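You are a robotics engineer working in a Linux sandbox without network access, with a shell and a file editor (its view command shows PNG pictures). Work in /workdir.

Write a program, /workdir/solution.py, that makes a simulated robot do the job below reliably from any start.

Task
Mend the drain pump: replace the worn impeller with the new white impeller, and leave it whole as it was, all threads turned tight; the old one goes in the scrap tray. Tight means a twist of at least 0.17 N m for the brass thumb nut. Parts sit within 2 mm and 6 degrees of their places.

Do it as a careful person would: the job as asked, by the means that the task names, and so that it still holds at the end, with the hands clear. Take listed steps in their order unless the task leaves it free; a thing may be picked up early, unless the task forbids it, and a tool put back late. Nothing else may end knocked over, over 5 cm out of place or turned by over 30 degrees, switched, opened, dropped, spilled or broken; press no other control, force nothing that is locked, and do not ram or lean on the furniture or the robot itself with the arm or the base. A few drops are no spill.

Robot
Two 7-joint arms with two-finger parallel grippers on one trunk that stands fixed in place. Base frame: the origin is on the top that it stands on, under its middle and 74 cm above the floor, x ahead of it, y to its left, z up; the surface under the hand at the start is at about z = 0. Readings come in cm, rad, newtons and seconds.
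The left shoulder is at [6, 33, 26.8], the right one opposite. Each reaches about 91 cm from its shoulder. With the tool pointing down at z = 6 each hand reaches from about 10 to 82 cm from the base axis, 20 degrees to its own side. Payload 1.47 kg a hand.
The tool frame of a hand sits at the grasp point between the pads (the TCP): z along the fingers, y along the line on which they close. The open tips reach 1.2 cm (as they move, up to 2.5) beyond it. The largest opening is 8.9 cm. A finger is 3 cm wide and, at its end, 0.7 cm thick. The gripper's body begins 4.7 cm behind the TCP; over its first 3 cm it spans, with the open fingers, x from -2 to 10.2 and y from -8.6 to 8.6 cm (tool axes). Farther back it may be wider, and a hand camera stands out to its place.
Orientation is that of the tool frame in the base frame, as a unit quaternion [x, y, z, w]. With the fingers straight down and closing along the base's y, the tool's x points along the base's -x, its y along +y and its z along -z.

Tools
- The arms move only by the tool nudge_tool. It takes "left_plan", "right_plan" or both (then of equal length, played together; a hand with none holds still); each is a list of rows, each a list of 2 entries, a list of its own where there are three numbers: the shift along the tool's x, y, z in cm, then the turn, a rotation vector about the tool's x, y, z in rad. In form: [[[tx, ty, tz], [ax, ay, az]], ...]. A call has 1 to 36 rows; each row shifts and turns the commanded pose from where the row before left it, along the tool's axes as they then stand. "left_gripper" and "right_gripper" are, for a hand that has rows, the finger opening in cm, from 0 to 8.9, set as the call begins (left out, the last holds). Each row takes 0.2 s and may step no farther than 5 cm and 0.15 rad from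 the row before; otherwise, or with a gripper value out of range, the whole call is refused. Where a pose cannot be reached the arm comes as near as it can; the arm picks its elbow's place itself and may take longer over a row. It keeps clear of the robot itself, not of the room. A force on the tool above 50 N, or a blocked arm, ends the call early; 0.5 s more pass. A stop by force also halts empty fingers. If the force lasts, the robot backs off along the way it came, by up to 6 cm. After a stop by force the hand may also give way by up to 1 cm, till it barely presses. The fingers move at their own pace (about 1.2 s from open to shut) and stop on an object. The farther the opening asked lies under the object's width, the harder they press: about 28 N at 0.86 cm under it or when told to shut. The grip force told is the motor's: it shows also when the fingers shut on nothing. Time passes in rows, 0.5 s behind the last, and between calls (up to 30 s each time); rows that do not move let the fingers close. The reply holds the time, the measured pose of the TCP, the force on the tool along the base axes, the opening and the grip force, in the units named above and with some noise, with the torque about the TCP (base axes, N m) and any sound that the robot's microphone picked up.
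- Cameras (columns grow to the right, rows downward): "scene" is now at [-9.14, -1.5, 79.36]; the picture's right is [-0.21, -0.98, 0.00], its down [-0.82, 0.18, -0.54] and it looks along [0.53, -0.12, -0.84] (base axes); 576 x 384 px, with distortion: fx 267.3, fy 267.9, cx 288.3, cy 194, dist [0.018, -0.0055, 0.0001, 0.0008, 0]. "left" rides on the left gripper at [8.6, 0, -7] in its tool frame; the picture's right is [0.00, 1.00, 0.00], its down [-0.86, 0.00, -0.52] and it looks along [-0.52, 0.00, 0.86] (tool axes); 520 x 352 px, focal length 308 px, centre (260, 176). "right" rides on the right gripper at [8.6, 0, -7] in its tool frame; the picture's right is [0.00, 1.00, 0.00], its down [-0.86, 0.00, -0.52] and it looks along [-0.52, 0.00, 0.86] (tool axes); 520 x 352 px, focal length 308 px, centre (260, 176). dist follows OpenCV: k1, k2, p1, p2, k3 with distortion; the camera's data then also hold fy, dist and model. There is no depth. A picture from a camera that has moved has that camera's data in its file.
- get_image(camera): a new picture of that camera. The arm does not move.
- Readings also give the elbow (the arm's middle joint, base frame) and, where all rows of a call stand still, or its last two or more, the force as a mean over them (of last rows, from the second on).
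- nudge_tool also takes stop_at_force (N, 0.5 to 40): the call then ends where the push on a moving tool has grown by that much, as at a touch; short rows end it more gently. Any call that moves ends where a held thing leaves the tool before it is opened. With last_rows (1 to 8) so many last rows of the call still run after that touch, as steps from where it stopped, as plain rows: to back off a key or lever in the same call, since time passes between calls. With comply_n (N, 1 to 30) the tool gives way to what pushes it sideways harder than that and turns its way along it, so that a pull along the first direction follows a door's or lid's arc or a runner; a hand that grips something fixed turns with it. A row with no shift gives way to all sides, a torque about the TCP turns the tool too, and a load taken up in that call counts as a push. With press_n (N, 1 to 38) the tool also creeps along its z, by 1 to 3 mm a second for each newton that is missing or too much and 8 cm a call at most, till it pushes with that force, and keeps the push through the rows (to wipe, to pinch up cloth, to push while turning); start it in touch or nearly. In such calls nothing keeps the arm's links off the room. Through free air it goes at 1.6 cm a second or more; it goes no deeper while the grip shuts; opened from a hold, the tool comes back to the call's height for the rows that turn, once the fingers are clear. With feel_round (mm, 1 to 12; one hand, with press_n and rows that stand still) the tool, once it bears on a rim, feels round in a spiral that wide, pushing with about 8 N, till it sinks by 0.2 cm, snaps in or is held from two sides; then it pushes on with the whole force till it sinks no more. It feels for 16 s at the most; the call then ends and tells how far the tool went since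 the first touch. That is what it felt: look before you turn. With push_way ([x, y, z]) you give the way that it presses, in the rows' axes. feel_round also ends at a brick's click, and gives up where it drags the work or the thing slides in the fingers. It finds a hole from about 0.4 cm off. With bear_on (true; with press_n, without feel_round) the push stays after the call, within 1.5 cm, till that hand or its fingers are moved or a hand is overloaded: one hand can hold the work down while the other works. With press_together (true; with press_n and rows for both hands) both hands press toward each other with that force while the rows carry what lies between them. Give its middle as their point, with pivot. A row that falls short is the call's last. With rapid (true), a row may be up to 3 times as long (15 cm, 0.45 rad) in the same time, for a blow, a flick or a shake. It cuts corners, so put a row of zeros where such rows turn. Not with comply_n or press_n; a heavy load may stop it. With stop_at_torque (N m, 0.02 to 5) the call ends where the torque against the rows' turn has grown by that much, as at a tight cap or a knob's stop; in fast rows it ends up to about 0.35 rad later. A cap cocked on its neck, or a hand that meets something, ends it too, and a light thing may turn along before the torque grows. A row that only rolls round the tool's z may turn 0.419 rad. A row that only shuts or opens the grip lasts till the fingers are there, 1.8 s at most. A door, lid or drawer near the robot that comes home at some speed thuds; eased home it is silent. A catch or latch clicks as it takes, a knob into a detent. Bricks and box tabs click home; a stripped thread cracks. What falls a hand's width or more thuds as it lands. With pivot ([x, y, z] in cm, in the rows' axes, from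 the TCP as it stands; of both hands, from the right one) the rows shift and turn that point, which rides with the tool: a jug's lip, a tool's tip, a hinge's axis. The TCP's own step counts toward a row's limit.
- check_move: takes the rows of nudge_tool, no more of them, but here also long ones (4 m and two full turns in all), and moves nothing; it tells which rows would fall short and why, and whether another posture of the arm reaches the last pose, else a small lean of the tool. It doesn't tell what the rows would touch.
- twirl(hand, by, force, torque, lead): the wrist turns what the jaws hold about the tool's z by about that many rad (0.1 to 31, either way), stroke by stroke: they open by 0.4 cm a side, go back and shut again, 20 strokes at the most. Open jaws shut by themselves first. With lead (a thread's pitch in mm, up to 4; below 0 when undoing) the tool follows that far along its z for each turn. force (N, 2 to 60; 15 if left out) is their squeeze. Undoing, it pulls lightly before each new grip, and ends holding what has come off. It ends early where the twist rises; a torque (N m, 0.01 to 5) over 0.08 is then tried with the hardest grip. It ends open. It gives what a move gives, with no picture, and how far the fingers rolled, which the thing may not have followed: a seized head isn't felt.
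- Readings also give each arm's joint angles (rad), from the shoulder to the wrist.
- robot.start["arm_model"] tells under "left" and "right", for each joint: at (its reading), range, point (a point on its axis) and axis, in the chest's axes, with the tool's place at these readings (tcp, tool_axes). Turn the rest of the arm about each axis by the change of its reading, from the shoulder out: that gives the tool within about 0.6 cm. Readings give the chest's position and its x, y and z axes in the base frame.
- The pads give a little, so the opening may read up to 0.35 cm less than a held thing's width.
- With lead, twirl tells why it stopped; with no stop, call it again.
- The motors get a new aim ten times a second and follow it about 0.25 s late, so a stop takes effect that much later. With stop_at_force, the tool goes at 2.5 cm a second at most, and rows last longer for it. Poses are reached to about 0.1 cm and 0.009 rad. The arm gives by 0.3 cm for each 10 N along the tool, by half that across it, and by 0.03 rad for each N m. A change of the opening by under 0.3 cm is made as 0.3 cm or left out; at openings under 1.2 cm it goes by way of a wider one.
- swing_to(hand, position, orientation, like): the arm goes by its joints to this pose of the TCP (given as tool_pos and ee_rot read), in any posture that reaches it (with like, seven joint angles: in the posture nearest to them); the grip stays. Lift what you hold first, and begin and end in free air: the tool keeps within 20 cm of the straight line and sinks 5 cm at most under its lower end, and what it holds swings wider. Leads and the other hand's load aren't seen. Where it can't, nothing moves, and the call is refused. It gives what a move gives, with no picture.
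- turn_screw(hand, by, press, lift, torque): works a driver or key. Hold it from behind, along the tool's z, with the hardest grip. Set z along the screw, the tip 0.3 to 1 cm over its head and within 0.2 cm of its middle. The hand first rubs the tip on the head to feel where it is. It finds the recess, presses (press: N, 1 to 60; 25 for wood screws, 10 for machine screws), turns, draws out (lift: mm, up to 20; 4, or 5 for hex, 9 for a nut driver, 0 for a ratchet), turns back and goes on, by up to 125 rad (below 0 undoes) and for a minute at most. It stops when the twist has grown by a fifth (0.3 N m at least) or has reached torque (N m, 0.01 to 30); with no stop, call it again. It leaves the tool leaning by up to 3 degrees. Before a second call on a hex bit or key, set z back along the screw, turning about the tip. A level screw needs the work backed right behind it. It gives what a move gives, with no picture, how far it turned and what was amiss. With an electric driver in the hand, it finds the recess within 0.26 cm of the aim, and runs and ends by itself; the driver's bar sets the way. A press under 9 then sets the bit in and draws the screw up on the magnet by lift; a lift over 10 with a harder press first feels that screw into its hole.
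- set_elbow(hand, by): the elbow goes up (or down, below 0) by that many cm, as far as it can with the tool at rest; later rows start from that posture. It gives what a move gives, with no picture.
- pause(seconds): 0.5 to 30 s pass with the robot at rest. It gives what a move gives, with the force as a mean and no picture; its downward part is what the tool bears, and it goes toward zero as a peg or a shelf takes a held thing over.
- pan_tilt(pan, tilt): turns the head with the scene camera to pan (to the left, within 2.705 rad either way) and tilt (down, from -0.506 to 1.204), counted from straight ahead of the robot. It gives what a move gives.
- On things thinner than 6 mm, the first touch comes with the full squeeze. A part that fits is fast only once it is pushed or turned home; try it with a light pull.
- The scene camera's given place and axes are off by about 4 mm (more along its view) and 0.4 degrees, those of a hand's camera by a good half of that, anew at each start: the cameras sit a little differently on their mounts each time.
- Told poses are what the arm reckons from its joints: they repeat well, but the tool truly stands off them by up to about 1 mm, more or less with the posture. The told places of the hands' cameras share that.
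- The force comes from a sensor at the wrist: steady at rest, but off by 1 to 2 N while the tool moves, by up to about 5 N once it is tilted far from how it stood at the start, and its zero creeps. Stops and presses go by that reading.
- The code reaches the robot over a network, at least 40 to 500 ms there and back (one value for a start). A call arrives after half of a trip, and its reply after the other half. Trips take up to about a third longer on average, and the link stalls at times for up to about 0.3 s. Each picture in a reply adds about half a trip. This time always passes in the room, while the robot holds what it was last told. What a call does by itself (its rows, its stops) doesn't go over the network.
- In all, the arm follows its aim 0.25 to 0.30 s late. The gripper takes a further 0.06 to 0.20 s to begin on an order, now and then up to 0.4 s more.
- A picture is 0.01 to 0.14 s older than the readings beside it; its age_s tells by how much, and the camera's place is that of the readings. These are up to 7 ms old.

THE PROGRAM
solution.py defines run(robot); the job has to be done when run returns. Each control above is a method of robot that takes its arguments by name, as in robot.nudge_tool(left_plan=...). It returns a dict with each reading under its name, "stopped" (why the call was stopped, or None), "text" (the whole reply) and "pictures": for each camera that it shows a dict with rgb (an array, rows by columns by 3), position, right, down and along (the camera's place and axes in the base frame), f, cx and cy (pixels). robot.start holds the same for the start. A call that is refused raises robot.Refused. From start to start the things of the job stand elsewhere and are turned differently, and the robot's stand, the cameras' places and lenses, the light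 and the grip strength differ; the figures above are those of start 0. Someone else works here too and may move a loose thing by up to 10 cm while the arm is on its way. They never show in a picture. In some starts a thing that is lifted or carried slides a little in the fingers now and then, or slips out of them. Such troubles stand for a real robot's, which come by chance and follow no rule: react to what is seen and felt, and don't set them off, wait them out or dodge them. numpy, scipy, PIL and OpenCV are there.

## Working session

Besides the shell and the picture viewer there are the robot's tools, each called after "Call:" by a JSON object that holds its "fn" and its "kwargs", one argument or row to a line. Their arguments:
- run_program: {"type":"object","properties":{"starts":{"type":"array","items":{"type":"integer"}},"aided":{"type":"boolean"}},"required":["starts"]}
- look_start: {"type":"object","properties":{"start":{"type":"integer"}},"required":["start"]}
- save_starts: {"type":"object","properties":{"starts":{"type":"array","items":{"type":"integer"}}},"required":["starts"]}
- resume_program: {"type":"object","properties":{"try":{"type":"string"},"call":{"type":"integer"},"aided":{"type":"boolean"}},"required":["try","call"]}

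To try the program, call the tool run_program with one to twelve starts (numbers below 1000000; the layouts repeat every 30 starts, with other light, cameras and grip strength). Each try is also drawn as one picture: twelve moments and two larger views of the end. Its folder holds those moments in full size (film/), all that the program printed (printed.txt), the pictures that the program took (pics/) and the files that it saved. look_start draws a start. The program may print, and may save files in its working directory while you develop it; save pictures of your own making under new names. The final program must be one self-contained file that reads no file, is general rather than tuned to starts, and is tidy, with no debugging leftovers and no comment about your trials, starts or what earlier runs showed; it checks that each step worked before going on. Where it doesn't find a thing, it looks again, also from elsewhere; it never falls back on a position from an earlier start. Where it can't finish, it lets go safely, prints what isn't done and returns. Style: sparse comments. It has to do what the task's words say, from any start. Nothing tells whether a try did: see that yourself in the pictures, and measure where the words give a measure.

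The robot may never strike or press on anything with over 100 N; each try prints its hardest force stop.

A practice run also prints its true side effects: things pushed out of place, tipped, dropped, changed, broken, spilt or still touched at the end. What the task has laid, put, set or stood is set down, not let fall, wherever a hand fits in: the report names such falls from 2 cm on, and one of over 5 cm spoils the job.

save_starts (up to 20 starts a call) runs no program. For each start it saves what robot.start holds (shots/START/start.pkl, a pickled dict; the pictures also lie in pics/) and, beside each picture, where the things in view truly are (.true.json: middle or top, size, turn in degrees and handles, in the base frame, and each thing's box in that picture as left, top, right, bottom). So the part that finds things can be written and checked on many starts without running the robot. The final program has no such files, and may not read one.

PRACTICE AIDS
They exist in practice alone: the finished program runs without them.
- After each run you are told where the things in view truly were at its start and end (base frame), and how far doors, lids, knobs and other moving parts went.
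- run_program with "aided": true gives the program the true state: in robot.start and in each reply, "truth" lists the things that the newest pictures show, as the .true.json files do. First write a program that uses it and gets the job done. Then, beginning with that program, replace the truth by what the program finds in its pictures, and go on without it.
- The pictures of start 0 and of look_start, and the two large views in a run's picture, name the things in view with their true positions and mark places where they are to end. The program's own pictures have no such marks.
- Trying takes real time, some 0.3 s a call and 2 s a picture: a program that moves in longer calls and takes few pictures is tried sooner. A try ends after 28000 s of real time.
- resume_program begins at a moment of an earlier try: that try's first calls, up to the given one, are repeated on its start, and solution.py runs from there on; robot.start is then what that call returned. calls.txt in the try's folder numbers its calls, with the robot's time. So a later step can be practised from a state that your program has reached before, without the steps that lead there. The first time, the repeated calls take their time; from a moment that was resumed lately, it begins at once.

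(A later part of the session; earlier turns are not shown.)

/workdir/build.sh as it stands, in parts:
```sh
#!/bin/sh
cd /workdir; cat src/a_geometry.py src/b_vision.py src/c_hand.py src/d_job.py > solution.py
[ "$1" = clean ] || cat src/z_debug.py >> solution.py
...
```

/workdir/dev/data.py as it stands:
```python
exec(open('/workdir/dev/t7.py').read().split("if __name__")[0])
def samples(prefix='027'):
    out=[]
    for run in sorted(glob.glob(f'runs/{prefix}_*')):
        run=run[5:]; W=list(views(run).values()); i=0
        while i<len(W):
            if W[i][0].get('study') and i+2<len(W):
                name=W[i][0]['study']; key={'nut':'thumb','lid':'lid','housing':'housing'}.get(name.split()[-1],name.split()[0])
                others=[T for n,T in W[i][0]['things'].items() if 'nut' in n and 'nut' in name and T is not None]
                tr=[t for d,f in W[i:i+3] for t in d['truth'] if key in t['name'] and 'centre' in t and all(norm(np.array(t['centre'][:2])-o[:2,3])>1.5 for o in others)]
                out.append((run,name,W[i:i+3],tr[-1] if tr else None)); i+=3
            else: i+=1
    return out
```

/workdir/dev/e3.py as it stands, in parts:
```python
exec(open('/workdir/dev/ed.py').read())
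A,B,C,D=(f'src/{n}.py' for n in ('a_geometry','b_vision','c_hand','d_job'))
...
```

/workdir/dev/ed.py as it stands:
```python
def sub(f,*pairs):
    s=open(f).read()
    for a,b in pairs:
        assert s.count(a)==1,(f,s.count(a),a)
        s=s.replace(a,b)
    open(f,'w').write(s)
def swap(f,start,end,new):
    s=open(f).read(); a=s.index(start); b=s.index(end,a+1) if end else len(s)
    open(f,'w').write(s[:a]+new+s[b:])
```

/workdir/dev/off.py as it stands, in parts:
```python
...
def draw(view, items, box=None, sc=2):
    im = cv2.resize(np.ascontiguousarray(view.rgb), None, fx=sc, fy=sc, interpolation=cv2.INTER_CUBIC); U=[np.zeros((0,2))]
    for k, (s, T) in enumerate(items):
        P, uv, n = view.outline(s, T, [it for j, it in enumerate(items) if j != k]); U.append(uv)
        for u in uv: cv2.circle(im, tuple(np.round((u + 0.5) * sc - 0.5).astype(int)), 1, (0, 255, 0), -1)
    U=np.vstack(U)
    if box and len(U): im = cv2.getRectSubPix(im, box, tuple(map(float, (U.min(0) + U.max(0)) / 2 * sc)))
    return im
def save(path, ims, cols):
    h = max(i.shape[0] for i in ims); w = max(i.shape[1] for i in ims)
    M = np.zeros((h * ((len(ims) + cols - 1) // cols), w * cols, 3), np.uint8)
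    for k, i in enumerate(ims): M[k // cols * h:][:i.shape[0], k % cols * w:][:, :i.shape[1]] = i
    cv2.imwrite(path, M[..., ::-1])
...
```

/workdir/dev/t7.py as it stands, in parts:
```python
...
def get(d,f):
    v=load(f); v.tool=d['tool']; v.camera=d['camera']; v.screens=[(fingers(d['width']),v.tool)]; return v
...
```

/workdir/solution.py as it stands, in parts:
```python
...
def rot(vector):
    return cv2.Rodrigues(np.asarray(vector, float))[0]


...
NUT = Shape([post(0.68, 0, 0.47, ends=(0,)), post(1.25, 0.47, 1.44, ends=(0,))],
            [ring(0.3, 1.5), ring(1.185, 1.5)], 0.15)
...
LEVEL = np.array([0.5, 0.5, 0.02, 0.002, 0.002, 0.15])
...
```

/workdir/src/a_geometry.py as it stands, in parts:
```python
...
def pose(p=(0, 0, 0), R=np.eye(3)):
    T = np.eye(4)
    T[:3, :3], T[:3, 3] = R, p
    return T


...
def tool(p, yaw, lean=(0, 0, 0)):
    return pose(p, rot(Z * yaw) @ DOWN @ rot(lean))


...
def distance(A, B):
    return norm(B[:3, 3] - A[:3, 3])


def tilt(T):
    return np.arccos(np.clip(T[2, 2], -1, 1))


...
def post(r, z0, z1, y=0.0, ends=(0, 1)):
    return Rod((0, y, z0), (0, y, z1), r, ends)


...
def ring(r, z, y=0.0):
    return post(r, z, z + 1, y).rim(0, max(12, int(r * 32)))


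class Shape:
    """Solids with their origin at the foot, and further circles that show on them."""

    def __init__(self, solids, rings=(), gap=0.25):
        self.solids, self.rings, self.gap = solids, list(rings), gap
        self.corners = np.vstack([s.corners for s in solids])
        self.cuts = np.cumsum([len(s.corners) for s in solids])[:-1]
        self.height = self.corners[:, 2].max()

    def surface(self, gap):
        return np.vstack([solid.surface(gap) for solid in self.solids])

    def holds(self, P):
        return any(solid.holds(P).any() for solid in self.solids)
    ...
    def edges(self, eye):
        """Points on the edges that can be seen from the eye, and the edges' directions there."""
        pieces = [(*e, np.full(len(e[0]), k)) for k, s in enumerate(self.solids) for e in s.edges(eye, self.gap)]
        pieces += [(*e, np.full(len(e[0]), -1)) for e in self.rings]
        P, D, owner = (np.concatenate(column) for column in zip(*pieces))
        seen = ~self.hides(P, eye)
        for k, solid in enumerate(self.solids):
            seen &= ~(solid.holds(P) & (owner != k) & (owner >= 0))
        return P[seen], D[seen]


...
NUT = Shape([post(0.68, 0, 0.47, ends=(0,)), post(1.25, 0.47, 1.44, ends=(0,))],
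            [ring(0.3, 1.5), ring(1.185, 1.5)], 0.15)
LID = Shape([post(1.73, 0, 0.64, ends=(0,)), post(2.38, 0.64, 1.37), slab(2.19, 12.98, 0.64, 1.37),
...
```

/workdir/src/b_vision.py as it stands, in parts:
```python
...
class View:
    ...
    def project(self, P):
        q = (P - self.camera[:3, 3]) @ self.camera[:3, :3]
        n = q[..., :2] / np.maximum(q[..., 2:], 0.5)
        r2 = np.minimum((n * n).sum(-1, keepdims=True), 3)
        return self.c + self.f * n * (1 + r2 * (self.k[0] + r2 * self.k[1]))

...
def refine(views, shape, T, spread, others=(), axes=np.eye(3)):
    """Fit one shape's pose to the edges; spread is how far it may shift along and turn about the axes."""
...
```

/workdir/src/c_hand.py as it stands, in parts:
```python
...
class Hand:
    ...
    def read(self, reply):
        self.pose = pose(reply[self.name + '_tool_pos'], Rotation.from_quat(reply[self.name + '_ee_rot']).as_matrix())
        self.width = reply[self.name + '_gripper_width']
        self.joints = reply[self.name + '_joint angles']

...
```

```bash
        self.leaflet.pose = next((A for _, A in boards if A[0, 3] > 30), None)
        self.tray.pose = self.tray_in(view)
        try:
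            self.use(self.hands_for(T)[0])
        except Mishap:
            return False
        return True

    def calibrate(self):
        """Fit the pump's pose and the camera's place on the hand to views from four sides."""
        hand = self.hand
        views = self.circle(move(self.plate.pose, Z * 11), 12.0)
        guesses, mount, fits = [self.plate.pose], hand.mount, []
        if not any(other.pump is not None for other in self.hands):
            lids = [match_blobs(view, LID, view.mask('blue'), view.unhidden(), self.lid.seat[2, 3], 0.35)[:1]
                    for view in views]
            guesses = [T @ inv(self.lid.seat) @ upright(0 * Z, yaw)
                       for _, T in sorted(sum(lids, []), key=lambda f: -f[0])[:2] for yaw in (0, np.pi)]

        def scene(x, guess):
            self.place_pump(nudged(guess, x[:3], Z * x[3]))
            for view in views:
                view.camera = view.tool @ mount @ pose(x[4:7], rot(x[7:]))
            return self.pump_outlines(views)

        for guess in guesses:
            spread = [1, 1, 0.05, 0.1, 0.3, 0.3, 0.3, 0.008, 0.008, 0.008]
            x, score = adjust(lambda x: scene(x, guess), spread, (18, 8, 4, 3, 2, 1.5, 1.5))
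            outlet = [view.share('pale', shape, T, others) for view, shape, T, others in scene(x, guess)
                      if shape is HOUSING]
            fits.append((score + 0.25 * sum(outlet), score, x, guess))
        _, score, x, guess = max(fits, key=lambda fit: fit[0], default=(0, 0, None, None))
        if score < 0.45:
            raise Mishap('the pump was not seen where it was expected')
        scene(x, guess)
        hand.pump, hand.mount = self.plate.pose, mount @ pose(x[4:7], rot(x[7:]))

    def searches(self, thing):
        """Sets of views: round the thing's last known place, from the head, then all over the bench."""
        x, y = self.plate.pose[:2, 3]
        spots = [None, (x + 5, y), (22, 12), (22, -12), (x + 12, 38), (x + 12, -38), None]
        for spot in spots if thing.last is None else [thing.last[:2], *spots]:
            if spot is None:
                yield [self.overview()]
            else:
                self.use(self.hands_for(pose([*spot, 0]))[0])
                yield self.circle(np.array([*spot, 0]), 25.0)

    def tray_in(self, view):
        trays = match_blobs(view, TRAY, view.mask('red'), view.unhidden(self.items(self.tray)), least=0.62)
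        return next((T for _, T in trays if self.table.sample(self.bench, T[:3, 3])), None)

    def find_tray(self):
        for views in self.searches(self.tray):
            for view in views:
                self.tray.pose = self.tray_in(view)
                if self.tray.pose is not None:
                    return
        raise Mishap('the scrap tray was not found')

    def unexplained(self, view, part):
        """The pixels of the part's colour that no known thing accounts for, and those that one does."""
        mask = view.mask(part.colour)
        alike = [(t.shape, t.pose) for t in self.standing(part) if part.colour in t.colours]
        known = ~view.unhidden(alike, 3)
        if part.colour not in self.plate.colours:
            tops = [(t.shape, t.pose) for t in self.pump_parts() if part.colour not in t.colours]
            known &= ~view.silhouette(*tops) | ~view.unhidden([item for item in alike if item[0] is not MOTOR], 3)
        return mask & ~known, mask & known

    def clues(self, part, views):
        """Points on or over the bench at which the views show something like the part; the likeliest first."""
        P = Room(self.items(part, self.leaflet), 0, 0).ground()[::2, ::2]
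        on_bench = self.table.sample(self.bench, P * [1, 1, 0]) & (move(inv(self.plate.pose), P)[..., 0] < WALL.corners[0, 0] - 2)
        P = P + Z * part.centre[2]
        votes = np.mean([view.sample(self.unexplained(view, part)[0], P) for view in views], 0)
        size = min(part.radius, 3.5)
        votes, out = (blur(votes, size) - blur(votes, 3 * size)) * on_bench, []
        while votes.max() > 0.1 and len(out) < 4:
            out.append(P.reshape(-1, 3)[votes.argmax()])
            votes[norm((P - out[-1])[..., :2], axis=2) < part.radius + 1] = 0
        return out

    def find(self, part):
        tried = []
        for wide in self.searches(part):
            for clue in self.clues(part, wide)[:3]:
                if all(norm(clue - other) > 2.5 for other in tried):
                    tried.append(clue)
                    self.use(self.hands_for(pose(clue))[0])
                    views = self.circle(clue, 12.0)
                    seeds = [seed for seed in self.clues(part, views) if norm((seed - clue)[:2]) < 8]
                    if any(self.identify(part, views, seed) for seed in seeds[:2]):
                        return
        raise Mishap(f'the {part.name} was not found')

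    def identify(self, part, views, seed):
        """Work out how the part lies at the seed, if that is what shows there."""
        others, evidence, fits = self.items(part), [], []
        taller = [(Shape([solid]), T) for shape, T in others for solid in shape.solids
                  if move(T, solid.corners)[:, 2].max() > seed[2]]
        for view in views:
            blob, doubtful = self.unexplained(view, part)
            free = view.unhidden(taller) & ~doubtful
            near = view.silhouette((Shape([post(part.radius + 0.7, -part.radius, part.radius)]), pose(seed)))
            evidence.append((view, blob & free & near, free))
        room, seat = Room(others, 0, 0), self.plate.pose @ part.seat
        for guess in match_freely(part, seed, evidence) + [seat] * (distance(seat, pose(seed)) < 6):
            T, score = refine(views, part.shape, guess, ANYHOW, others)
            P, match = move(T, part.shape.corners), overlap(part.shape, T, evidence)
            gap = min(abs(P[:, 2].min()), abs(room.clearance(P)), distance(T, seat), 0.5)
            if score > GOOD_FIT and match > 0.45:
                fits.append((score + 0.5 * match - 0.3 * gap, T))
        if not fits:
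            return False
        T = max(fits, key=lambda fit: fit[0])[1]
        if tilt(T) < 0.08:
            T = upright(T[:3, 3], rotvec(T[:3, :3])[2])
        lowest = move(T, part.shape.corners)[:, 2].min()
        part.pose = raised(T, -lowest) if lowest < 0.2 else T
        shift = difference(seat, T)[0]
        part.seated = tilt(T) < 0.15 and norm(shift[:2]) < 0.3 and shift[2] < (1.0 if part.shape is NUT else 0.3)
        return True

    def recognise(self, part):
        """Look at the part from close by and bring its pose up to date; it is lost if it is not there."""
        view, others, guesses, spread = self.hand.look(), self.items(part), [part.pose], LEVEL
        if part.seated and part.shape is NUT:
            guesses, spread = [raised(self.plate.pose @ part.seat, up) for up in (0, 0.35, 0.7)], THREADED
        T, score = max((refine([view], part.shape, guess, spread, others) for guess in guesses), key=lambda fit: fit[1])
        if score < GOOD_FIT * 0.9 or view.share(part.colour, part.shape, T, others) < 0.3:
            part.lose(part.pose)
            raise Mishap(f'the {part.name} is not where it was')
        part.pose = T


class Job(Workshop):
    """The handling of the parts."""

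    def steps(self):
        steps = [('find the pump', self.survey), ('find the white impeller', lambda: self.find(self.new))]
        for part in (*self.nuts, self.lid, self.housing):
            steps.append((f'take off the {part.name}', lambda part=part: self.transfer(part, self.park)))
        steps.append(('put the worn impeller in the scrap tray', lambda: self.transfer(self.worn, self.scrap)))
        for part in (self.new, self.housing, self.lid, *self.nuts):
            steps.append((f'fit the {part.name}', lambda part=part: self.transfer(part, self.fit)))
        return steps

    def attempt(self, step):
        """Do the step, again after each mishap until one keeps coming back."""
        mishaps, self.repeats = Counter(), 0
        while True:
            try:
                if mishaps:
                    self.back_off()
                return step()
            except Mishap as mishap:
                self.repeats = mishaps[str(mishap)]
                mishaps[str(mishap)] += 1
                if self.repeats >= (2 if 'not found' in str(mishap) else 7):
                    raise
                print(f'Trying again: {mishap}.')

    def back_off(self):
        hand = self.hand
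        if hand:
            if not hand.load and hand.width < 5.2:
                hand.grip(hand.width + PLAY)
            if hand.aim[2, 3] < 22:
                hand.touch(raised(hand.aim, 6.0) if hand.load else backed(hand.aim, 6.0), 15, 1.0)

    def transfer(self, part, put):
        if self.hand.load is not part:
            if part is self.worn and self.tray.pose is None:
                self.find_tray()
            if part.pose is None:
                self.find(part)
            self.fetch(part)
        self.check_hold()
        put(part)

    # Picking up

    def choose_grip(self, part):
        """Switch to a hand that can grip the part and bring it on; return the tool's pose and the width."""
        T = part.pose
        goals = [self.plate.pose] + [self.tray.pose] * (part is self.worn)
        for kind in [part.grips] * (part.seated or tilt(T) < 0.1) + [part.pinches] * (not part.seated):
            grips = self.clear_of_studs(kind(T)) if part.seated and part.shape is IMPELLER else kind(T)
            for hand in self.hands_for(T, *goals):
                options = []
                for grip, width, cost in self.ranked(grips, self.pump_parts() if part.seated else [part], hand)[:40]:
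                    seats = self.seatings(part, inv(grip) @ T, hand)
                    crosswise = part in (self.lid, self.housing) and abs(grip[:3, 1] @ T[:3, 1]) < 0.5
                    options.append((cost + 2 * crosswise + (seats[0][2] if seats else 6), grip, width))
                for _, grip, width in sorted(options, key=lambda option: option[0]):
                    self.use(hand)
                    if hand.can_follow(self.route(backed(grip, 6.0), width + PLAY) + [grip]):
                        return part.pose @ inv(T) @ grip, width
        part.lose(T)
        raise Mishap(f'the {part.name} is out of reach')

    def clear_of_studs(self, grips):
        return [grip for grip in grips if abs(grip[0][:3, 1] @ self.plate.pose[:3, 1]) < 0.5]

    def seatings(self, part, held, hand):
        """The grips that put the held part on its seat; none if it is not held squarely."""
        if slant(held) > 0.25 or abs(move(held, part.band)[0]) > 0.8:
            return []
        turns = {NUT: 16, IMPELLER: 4}.get(part.shape, 1)
        seat = self.plate.pose @ part.seat
        grips = [(seat @ upright(0 * Z, TURN * k / turns) @ inv(held), part.width, 0) for k in range(turns)]
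        return self.ranked(self.clear_of_studs(grips) if part.shape is IMPELLER else grips, self.pump_parts(), hand)

    def fetch(self, part):
        grip, width = self.choose_grip(part)
        hand, held = self.hand, inv(grip) @ part.pose
        self.travel(backed(grip, 6.0), width + PLAY)
        self.recognise(part)
        grip = part.pose @ inv(held)
        hand.go(backed(grip, 3.0))
        if hand.touch(grip, 6):
            if not part.seated:
                part.lose(part.pose)
            raise Mishap(f'the fingers met something on the way to the {part.name}')
        self.recognise(part)
        if distance(grip @ held, part.pose) > 0.3:
            raise Mishap(f'the {part.name} has moved')
        if part.seated and part.shape is NUT:
            self.unscrew(part)
        else:
            hand.grip(0)
        if abs(hand.width - width) > 0.4:
            part.lose(part.pose)
            raise Mishap(f'the fingers missed the {part.name}')
        hand.load, hand.held = part, inv(hand.pose) @ part.pose
        hand.held[1, 3] = held[1, 3]
        below = Room(self.items(), 0.5, 1.5).clearance(move(part.pose, part.points), 4.0)
        rise = max(-below, STUD_TOP + 1.5 - part.pose[2, 3] if part.seated and part.shape is not IMPELLER else 3.2)
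        if hand.touch(raised(hand.aim, rise), 40, 0.3 if part.pose[2, 3] > 5 else 1.0):
            hand.release()
            part.lose(part.pose)
            raise Mishap(f'the {part.name} does not come free')
        part.seated = False

    def unscrew(self, nut):
        hand = self.hand
        for _ in range(7):
            before = hand.pose[2, 3]
            if 'come off' in hand.call('twirl', hand=hand.name, by=-31, force=25, lead=-1):
                nut.pose = raised(nut.pose, hand.pose[2, 3] - before)
                return
            hand.grip(nut.opening)
            self.recognise(nut)
            hand.go(tool(move(nut.pose, Z * nut.reach), yaw_and_lean(hand.pose)[0]))
        raise Mishap(f'the {nut.name} does not come off its thread')

    def check_hold(self):
        """Measure how the load lies in the fingers, in case it has slid; return the view."""
        hand, part = self.hand, self.hand.load
        view = hand.look()
        last, y = hand.pose @ hand.held, hand.pose[:3, 1]
        x = np.cross(y, last[:3, 2])
        z = np.cross(x, y)
        axes, spin = np.c_[x, y, z], 0.2 if part.period else 0.001
        free = view.unhidden()
        evidence = [(view, view.mask(part.colour) & free & grown(view.silhouette((part.shape, last)), 35), free)]
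        steps = [(0.3 * x, 0 * Z), (0.3 * z, 0 * Z), (0 * Z, 0.1 * y), (0 * Z, spin / 2 * z)]
        guess = climb(lambda T: overlap(part.shape, T, evidence), last, steps)[1]
        T, score = refine([view], part.shape, last, [0.03, 0.03, 0.01, 0.003, 0.005, spin / 10], axes=axes)
        for start in (last, guess):
            other, merit = refine([view], part.shape, start, [0.4, 0.04, 0.4, 0.01, 0.2, spin], axes=axes)
            if merit > score + 0.04:
                T, score = other, merit
        hand.sure = score > GOOD_FIT * 0.8
        if hand.sure:
            hand.held = inv(hand.pose) @ T
        view.screens.append((part.shape, hand.pose @ hand.held))
        return view

    # Putting down

    def free_spots(self, part):
        """Tool poses that put the load on bare table near the pump, as upright as can be; the handiest first."""
        hand = self.hand
        _, lean, height = part.stance(hand.held, hand.width)
        yaw, pump = yaw_and_lean(hand.aim)[0], self.plate.pose[:2, 3]
        spots = [tool((x, y, height), yaw + turn, lean) for x in np.arange(10, 66, 2.0) for y in np.arange(-50, 52, 2.0)
                 for turn in np.arange(4) * np.pi / 2]
        spots.sort(key=lambda T: norm(T[:2, 3] - pump) + 2 * abs(hand.roll(T) - hand.roll(hand.aim))
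                   + 4 * self.repeats * self.dice.random())
        wood, bulk, wrist = self.table.mask('wood'), hand.bulk(hand.width + PLAY), sphere(150) * 12 - Z * 31
        on_bench = Room(self.items() + [(WALL, self.plate.pose)], 2.0, 0)
        askew = tilt(tool(0 * Z, 0, lean) @ hand.held) > 0.05
        for spacing, strain in [(9.0, 0.3)] * askew + [(5.0, 0.3), (3.5, 0.6), (2.0, 0.9)]:
            around, apart = self.room(spacing / 2), self.room(spacing)
            for T in spots:
                outline = move(T @ hand.held, part.shape.corners) * [1, 1, 0]
                if (apart.clearance(outline) >= 0 and hand.strain(T) < strain
                        and self.table.sample(wood, outline).all() and around.clearance(move(T, bulk)) > -0.6
                        and (slant(T) < 0.4 or on_bench.clearance(move(T, wrist)) > 0)):
                    yield T

    def park(self, part):
        hand, refused = self.hand, []
        held = hand.held
        for T in self.free_spots(part):
            if any(distance(T, other) < 7 and norm(difference(T, other)[1]) < 1 for other in refused):
                continue
            refused.append(T)
            route = self.route(raised(T, 7.0))
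            if hand.can_follow(route + [T]):
                hand.glide(route)
                P = move(T @ held, part.shape.corners)
                patch = Shape([Box((P.min(0) - 1.5) * [1, 1, 0], (P.max(0) + 1.5) * [1, 1, 0] + Z * 0.1)])
                if self.check_hold().share('wood', patch, pose(), self.items()) > 0.85:
                    return self.set_down(part, T @ held, 0.0)
        raise Mishap(f'there is no room to put the {part.name} down')

    def set_down(self, part, T, floor):
        """Lower the load at about the pose T till it touches the floor, let go, and see that it stands."""
        hand = self.hand

        def height(A):
            return move(A, hand.bulk())[:, 2].min() - floor

        def over(by):
            A = T @ inv(hand.held)
            return raised(A, by - height(A))

        hand.go(over(1.2))
        self.check_hold()
        touched = hand.touch(over(-0.7 - 0.3 * self.repeats), 4, 0.2)
        if not touched or height(hand.pose) > 0.5 + 0.3 * self.repeats:
            raise Mishap(f'the {part.name} did not meet the surface where it should')
        hand.release()
        hand.touch(backed(hand.aim, 6.0), 15, 1.0)
        if tilt(part.pose) > 0.25 or not hand.sure:
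            part.lose(part.pose)
            raise Mishap(f'the {part.name} may not stand upright yet')
        part.pose = upright([*part.pose[:2, 3], floor], rotvec(part.pose[:3, :3])[2])
        self.recognise(part)

    def scrap(self, part):
        hand = self.hand
        for _ in range(4):
            tray = self.tray.pose
            if tray is None or slant(hand.held) > 0.35:
                break
            floors = [tray @ upright(Z * TRAY_FLOOR, TURN * k / 8) for k in range(8)]
            options = self.ranked([(T @ inv(hand.held), part.width, 0) for T in floors], [self.tray], hand)
            route = options and self.route(raised(options[0][0], 10.0))
            if not options or not hand.can_follow(route + [options[0][0]]):
                break
            T = options[0][0] @ hand.held
            hand.glide(route)
            self.tray.pose = self.tray_in(self.check_hold())
            if self.tray.pose is None:
                self.tray.lose(tray)
            elif distance(tray, self.tray.pose) < 1.0:
                return self.set_down(part, nudged(T, difference(tray, self.tray.pose)[0]), TRAY_FLOOR)
        self.park(part)
        raise Mishap(f'the {part.name} could not be brought to the tray')

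    # Fitting

    def fit(self, part):
        hand = self.hand
        options = self.seatings(part, hand.held, hand)
        if not options or not hand.sure:
            self.park(part)
            raise Mishap(f'the {part.name} has to be gripped anew')
        seat = options[0][0] @ hand.held
        entry = (SHAFT_TOP if part.shape is IMPELLER else STUD_TOP) - seat[2, 3]
        started = {NUT: 0.8, IMPELLER: 1.25}.get(part.shape, 0.15)
        self.travel(raised(seat @ inv(hand.held), entry + 2.0))
        for offset in (0 * X, 0 * X, X, -X, Y, -Y):
            self.check_hold()
            if not hand.sure or slant(hand.held) > 0.3:
                raise Mishap(f'the {part.name} has slid in the fingers')
            hand.go(raised(nudged(seat, 0.1 * offset) @ inv(hand.held), entry + 0.5), 1.0)
            hand.touch(raised(nudged(seat, 0.1 * offset) @ inv(hand.held), -0.4), 8, 0.25)
            if (hand.pose @ hand.held)[2, 3] - seat[2, 3] < started:
                break
            hand.touch(raised(hand.aim, seat[2, 3] + entry + 1.5 - (hand.pose @ hand.held)[2, 3]), 30)
        else:
            self.park(part)
            raise Mishap(f'the {part.name} does not go on')
        if part.shape is IMPELLER:
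            hand.touch(raised(hand.aim, -1.5), 20, 0.2)
        hand.release()
        part.seated = True
        if part.shape is NUT:
            self.tighten(part)
        elif part.shape is IMPELLER:
            self.push_home(part)
        hand.touch(raised(hand.aim, 6.0), 15, 1.0)
        self.check_seat(part, seat)

    def push_home(self, part):
        hand = self.hand
        top = part.seat[2, 3] + part.shape.height + fingertip(0)
        over = tool([*self.plate.pose[:2, 3], top], yaw_and_lean(hand.aim)[0])
        hand.touch(raised(hand.aim, 5.0), 15, 1.0)
        hand.go(raised(over, 2.0), opening=0)
        hand.grip(0)
        hand.touch(raised(over, -0.5), 6, 0.2)
        hand.press(38, 3.0)
        hand.go(raised(hand.aim, 3.0), 1.0)
        hand.grip(part.opening)

    def tighten(self, nut):
        hand = self.hand
        seat = self.plate.pose @ nut.seat

        def centre():
            hand.grip(nut.opening)
            self.recognise(nut)
            hand.go(tool(move(nut.pose, Z * nut.reach), yaw_and_lean(hand.pose)[0]), 1.0)

        centre()
        for _ in range(6):
            stopped = hand.call('twirl', hand=hand.name, by=31, force=15, lead=1, torque=0.3)
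            centre()
            if 'twist' in stopped or 'torque' in stopped:
                break
        for _ in range(5):
            start = tool(move(seat, Z * nut.reach), hand.polar(seat)[1] + hand.side * np.pi + 0.5)
            hand.glide(hand.route(start))
            hand.grip(0)
            if abs(hand.width - nut.width) > 0.4:
                raise Mishap(f'the {nut.name} is not on its stud')
            turn = [nudged(hand.aim, 0 * Z, -Z * angle) for angle in np.arange(0.03, 1.0, 0.03)]
            stopped = hand.follow(turn, stop_at_torque=0.27)
            hand.grip(nut.opening)
            if 'torque' in stopped:
                return
        raise Mishap(f'the {nut.name} does not get tight')

    def check_seat(self, part, seat):
        part.pose = seat
        spread = THREADED if part.shape is NUT else MOUNTED
        T, score = refine([self.hand.look()], part.shape, seat, spread, self.items(part, self.motor))
        if score < GOOD_FIT or distance(seat, T) > 0.2:
            raise Mishap(f'the {part.name} is not on its seat')

    def withdraw(self):
        if self.hand:
            if self.hand.load:
                self.park(self.hand.load)
            self.stand_aside(self.hand)


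def run(robot):
    job = Job(robot)
    steps = job.steps()
    try:
        while steps:
            job.attempt(steps[0][1])
            steps.pop(0)
    except (Mishap, robot.Refused) as trouble:
        print(f'Stopped: {trouble}. Not done: {"; ".join(name for name, _ in steps)}.')
    try:
        job.attempt(job.withdraw)
    except (Mishap, robot.Refused) as trouble:
        print(f'The arm could not withdraw: {trouble}.')
E
cat > dev/t14.py <<'E'
exec(open('/workdir/dev/data.py').read())
import time
class R:
    start=pickle.load(open('shots/2/start.pkl','rb'))
    def check_move(self,**k): return {'text':'every row is in reach'}
_J=Job(R())
def job_at(run,d):
    j=_J
    for t in j.things: t.pose=d['things'].get(t.name); t.seated=False
    for p in j.parts: p.seated=p.pose is not None and distance(p.pose,j.plate.pose@p.seat)<0.3
    f=sorted(glob.glob(f'runs/{run}/pics/*scene.json'))[1][:-5]; j.table=load(f); j.bench=hulls(blobs(j.table.mask('wood'))[:1],j.table.size)
    return j
_ref=refine; LOG=[]
def refine(*a,**k):
    T,s=_ref(*a,**k); LOG.append((T,s)); return T,s
if __name__=='__main__':
  ims=[]
  for run,name,W,tr in samples():
    if not re.search(sys.argv[1],run+' '+name): continue
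    j=job_at(run,W[0][0]); part=next(p for p in j.parts if p.name==name); V=[get(*w) for w in W]
    t=time.time(); C=j.clues(part,V); ok=False; LOG.clear()
    for k,c in enumerate(C[:3]):
        if j.identify(part,V,c): ok=True; break
    sc=[s for T,s in LOG if ok and distance(T,part.pose)<0.25]
    print(run[9:],name,f'{time.time()-t:.0f}s',len(C),ok and (k,np.round(move(part.pose,Z*part.shape.height/2),1).tolist(),round(np.degrees(tilt(part.pose))),round(max(sc+[0]),2),part.seated),'TRUE',tr and (tr['centre'],tr['tilt']),'' if ok else (np.round(C,0).tolist(),round(max([s for T,s in LOG]+[0]),2)),flush=True)
    if ok: im=draw(V[1],[(part.shape,part.pose)],(260,220),1.5 if part.radius>4 else 3)
    else: im=cv2.resize(np.ascontiguousarray(V[1].rgb),(260,220))
    cv2.putText(im,f"{run[9:]} {name[:5]} {ok}",(3,14),0,0.5,(255,0,255),2); ims.append(im)
  save(sys.argv[2],ims,7)
E
(python dev/t14.py 'nut' v/a.png > /tmp/o1 2>&1 &) ; python dev/t14.py 'impeller' v/b.png; sleep 5; cat /tmp/o1
```

```text
Traceback (most recent call last):
  File "/workdir/dev/t14.py", line 23, in <module>
    if j.identify(part,V,c): ok=True; break
       ~~~~~~~~~~^^^^^^^^^^
  File "<string>", line 1079, in identify
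TypeError: can't multiply sequence by non-int of type 'numpy.bool'Traceback (most recent call last):
  File "/workdir/dev/t14.py", line 23, in <module>
    if j.identify(part,V,c): ok=True; break
       ~~~~~~~~~~^^^^^^^^^^
  File "<string>", line 1079, in identify
TypeError: can't multiply sequence by non-int of type 'numpy.bool'
```

```bash
cd /workdir; python - <<'E'
exec(open('dev/ed.py').read())
sub('src/d_job.py',("[seat] * (distance(seat, pose(seed)) < 6)","[seat] * bool(distance(seat, pose(seed)) < 6)"),
("[part.grips] * (part.seated or tilt(T) < 0.1)","[part.grips] * bool(part.seated or tilt(T) < 0.1)"),
("askew = tilt(tool(0 * Z, 0, lean) @ hand.held) > 0.05","askew = bool(tilt(tool(0 * Z, 0, lean) @ hand.held) > 0.05)"),
("part.seated = tilt(T) < 0.15 and norm(shift[:2]) < 0.3 and shift[2] < (1.0 if part.shape is NUT else 0.3)","part.seated = bool(tilt(T) < 0.15 and norm(shift[:2]) < 0.3 and shift[2] < (1.0 if part.shape is NUT else 0.3))"))
E
export OMP_NUM_THREADS=1; python dev/t14.py 'nut' v/a.png > /tmp/o1 2>&1 & python dev/t14.py 'impeller' v/b.png; wait; cat /tmp/o1
```

```text
14 worn impeller 1s 4 (0, [27.8, 5.0, 1.5], 11, np.float64(0.41), False) TRUE None 
14 white impeller 1s 2 (0, [44.5, -7.3, 1.1], 0, np.float64(0.69), False) TRUE None 
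16 worn impeller 2s 4 (1, [34.6, 9.0, 8.0], 0, np.float64(0.64), False) TRUE None 
16 white impeller 1s 4 (0, [37.1, 6.4, 8.1], 144, np.float64(0.77), False) TRUE None 
17 worn impeller 3s 4 False TRUE None ([[22.0, 11.0, 1.0], [44.0, -14.0, 1.0], [46.0, -0.0, 1.0], [20.0, 14.0, 1.0]], np.float64(0.33))
17 white impeller 1s 2 (0, [39.5, -20.1, 1.1], 0, np.float64(0.74), False) TRUE None 
19 worn impeller 1s 4 (0, [32.8, -36.1, 1.3], 144, np.float64(0.58), False) TRUE ([32.8, -36.1, 1.3], 144) 
19 white impeller 1s 4 (0, [28.4, 6.1, 1.1], 0, np.float64(0.69), False) TRUE ([28.5, 6.1, 1.2], 0) 
20 worn impeller 1s 4 (0, [40.8, -0.7, 1.1], 0, np.float64(0.66), False) TRUE ([40.7, -0.7, 1.2], 0) 
20 white impeller 1s 4 (0, [14.8, -2.5, 1.3], 162, np.float64(0.46), False) TRUE ([14.7, -2.0, 1.3], 144) 
21 worn impeller 1s 4 (0, [39.3, 2.9, 1.1], 0, np.float64(0.59), False) TRUE ([39.3, 2.8, 1.2], 0) 
21 white impeller 1s 4 (0, [33.4, 3.9, 8.8], 30, np.float64(0.66), False) TRUE ([33.4, 3.9, 8.8], 30) 
23 worn impeller 3s 4 (2, [23.1, -10.3, 2.4], 68, 0, False) TRUE None 
23 white impeller 1s 4 (0, [30.0, 7.0, 7.9], 179, np.float64(0.68), False) TRUE None 
26 worn impeller 1s 1 (0, [22.9, 14.5, 1.1], 0, np.float64(0.65), False) TRUE ([22.9, 14.5, 1.2], 0) 
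26 white impeller 1s 2 (0, [32.5, 9.0, 1.1], 0, np.float64(0.72), False) TRUE ([32.5, 9.0, 1.2], 0) 
14 second thumb nut 1s 1 (0, [13.6, -11.5, 0.8], 7, np.float64(0.61), False) TRUE None 
16 first thumb nut 1s 1 (0, [49.9, 24.0, 1.2], 155, np.float64(0.43), False) TRUE ([49.9, 24.1, 0.8], 180) 
16 second thumb nut 1s 1 (0, [38.2, 28.0, 0.7], 0, 0, False) TRUE None 
17 first thumb nut 1s 1 (0, [45.0, -3.4, 0.8], 176, np.float64(0.52), False) TRUE None 
17 second thumb nut 1s 2 (0, [46.8, -10.9, 1.3], 88, np.float64(0.6), False) TRUE ([46.7, -10.9, 1.3], 90) 
19 first thumb nut 1s 1 (0, [38.5, -12.0, 1.0], 163, np.float64(0.48), False) TRUE ([38.4, -12.0, 0.8], 180) 
19 second thumb nut 1s 1 (0, [30.7, -22.8, 1.2], 89, np.float64(0.61), False) TRUE ([30.8, -22.8, 1.3], 90) 
20 first thumb nut 1s 1 (0, [12.7, 0.1, 1.3], 91, np.float64(0.65), False) TRUE ([12.6, 0.2, 1.3], 90) 
20 second thumb nut 1s 1 (0, [24.3, -17.1, 0.9], 21, 0, False) TRUE ([24.2, -17.1, 0.8], 180) 
21 first thumb nut 1s 1 (0, [19.0, -15.5, 0.8], 175, np.float64(0.51), False) TRUE ([19.0, -15.5, 0.8], 180) 
21 second thumb nut 1s 1 (0, [18.7, -11.6, 0.8], 6, np.float64(0.59), False) TRUE ([18.7, -11.6, 0.8], 0) 
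23 first thumb nut 0s 0 False TRUE None ([], 0)
23 second thumb nut 1s 1 (0, [25.9, 24.5, 0.7], 0, np.float64(0.78), False) TRUE ([25.9, 24.5, 0.8], 0) 
24 first thumb nut 1s 1 (0, [27.7, -9.6, 0.8], 8, 0, False) TRUE None 
24 second thumb nut 1s 2 (0, [27.6, -9.5, 0.9], 17, 0, False) TRUE None 
25 first thumb nut 1s 4 (0, [11.2, 34.8, 1.3], 72, 0, False) TRUE ([10.8, 27.0, 1.2], 90) 
25 second thumb nut 1s 4 (0, [36.8, 10.0, 16.2], 39, np.float64(0.6), False) TRUE ([36.8, 10.0, 16.2], 40) 
26 first thumb nut 1s 1 (0, [41.7, -22.8, 0.8], 7, 0, False) TRUE ([41.7, -22.9, 0.8], 180) 
26 second thumb nut 1s 1 (0, [47.0, -17.0, 0.9], 18, 0, False) TRUE ([47.0, -17.2, 0.8], 180) 
28 first thumb nut 1s 1 (0, [21.4, -5.5, 0.9], 171, 0, False) TRUE ([21.4, -5.5, 0.8], 180) 
28 second thumb nut 1s 4 (0, [36.8, -4.8, 16.2], 44, np.float64(0.62), False) TRUE ([36.8, -4.9, 16.2], 43) 
29 first thumb nut 1s 1 (0, [42.4, 22.9, 0.8], 8, 0, False) TRUE ([42.4, 22.9, 0.8], 180) 
29 second thumb nut 1s 1 (0, [34.4, 25.2, 1.3], 89, np.float64(0.6), False) TRUE ([34.3, 25.2, 1.3], 90) 
```

```bash
cd /workdir; cat > dev/t15.py <<'E'
exec(open('/workdir/dev/data.py').read())
ims=[]
for run,name,W,tr in samples():
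    if 'nut' not in name or not tr or tr['tilt'] not in (180,0): continue
    T=pose(tr['centre'][:2]+[1.5],rot(X*np.pi)) if tr['tilt'] else pose(tr['centre'][:2]+[0])
    V=[get(*w) for w in W]; T,s=refine(V,NUT,T,LEVEL); print(run,tr['tilt'],round(s,2))
    v=V[1]; c=tuple(map(float,v.project(T[:3,3])*5)); big=cv2.resize(np.ascontiguousarray(v.rgb),None,fx=5,fy=5,interpolation=cv2.INTER_CUBIC)
    ims+=[cv2.getRectSubPix(big,(280,280),c),draw(v,[(NUT,T)],(280,280),5)]
save('v/a.png',ims,6)
E
python dev/t15.py
```

```text
027_start16 180 0.47
027_start19 180 0.31
027_start20 180 0.48
027_start21 180 0.46
027_start21 0 0.65
027_start23 0 0.78
027_start26 180 0.46
027_start26 180 0.5
027_start28 180 0.47
027_start29 180 0.45
```

View /workdir/v/a.png

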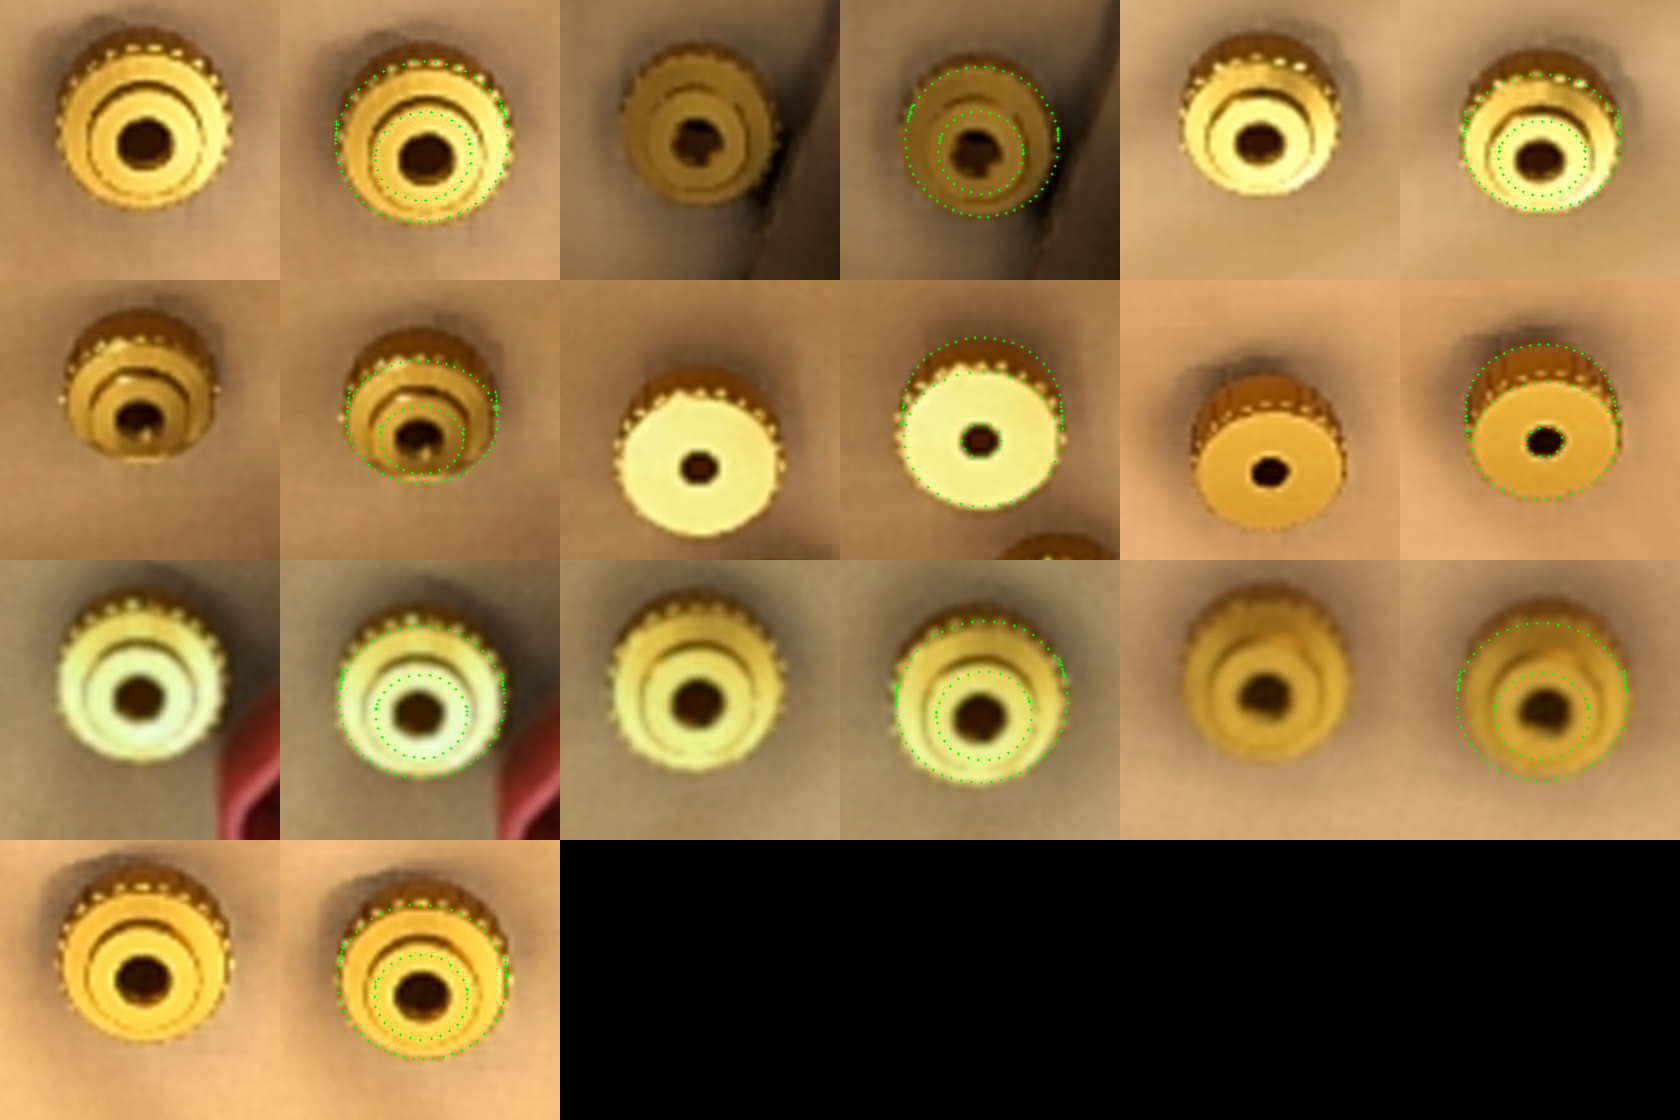

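```bash
cd /workdir; python - <<'E'
exec(open('dev/ed.py').read())
sub('src/a_geometry.py',
('''    """Solids with their origin at the foot, and further circles that show on them."""

    def __init__(self, solids, rings=(), gap=0.25):
        self.solids, self.rings, self.gap = solids, list(rings), gap
''','''    """Solids with their origin at the foot, and further circles that show on them from above and from below."""

    def __init__(self, solids, rings=(), under=(), gap=0.25):
        self.solids, self.rings, self.under, self.gap = solids, rings, under, gap
'''),
("for e in self.rings]","for e in (self.rings if eye[2] > 0 else self.under)]"),
("[ring(0.3, 1.5), ring(1.185, 1.5)], 0.15)","[ring(0.3, 1.5), ring(1.185, 1.5)], gap=0.15)"))
E
cat > dev/t15.py <<'E'
exec(open('/workdir/dev/data.py').read())
D=[]
for run,name,W,tr in samples():
    if 'nut' not in name or not tr or tr['tilt'] not in (180,): continue
    D.append(([get(*w) for w in W],pose(tr['centre'][:2]+[1.5],rot(X*np.pi))))
def mk(p): return Shape([post(p[0],0,p[1],ends=(0,)),post(1.25,p[1],1.44,ends=())],under=[ring(p[2],0),ring(p[3],p[1]),ring(p[4],p[5]),ring(p[0]+0.02,p[1]-0.02)],gap=0.15)
def sc(p): return np.mean([refine(V,mk(p),T,LEVEL)[1] for V,T in D])
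p=np.array([0.78,0.47,0.36,1.2,1.25,1.44]); best=sc(p); print(best)
for st in (0.05,0.025):
  for it in range(2):
    for i in range(6):
        for s in (st,-st):
            q=p.copy(); q[i]+=s; m=sc(q)
            if m>best: best,p=m,q; break
  print(best,p)
ims=[]
for V,T in D[:6]:
    T,s=refine(V,mk(p),T,LEVEL); ims.append(draw(V[1],[(mk(p),T)],(280,280),5))
save('v/a.png',ims,6)
E
python dev/t15.py
```

```text
0.5672934298760273
0.5834380282189169 [0.78 0.37 0.36 1.2  1.25 1.39]
0.5903836331833499 [0.78  0.37  0.385 1.2   1.25  1.415]
```

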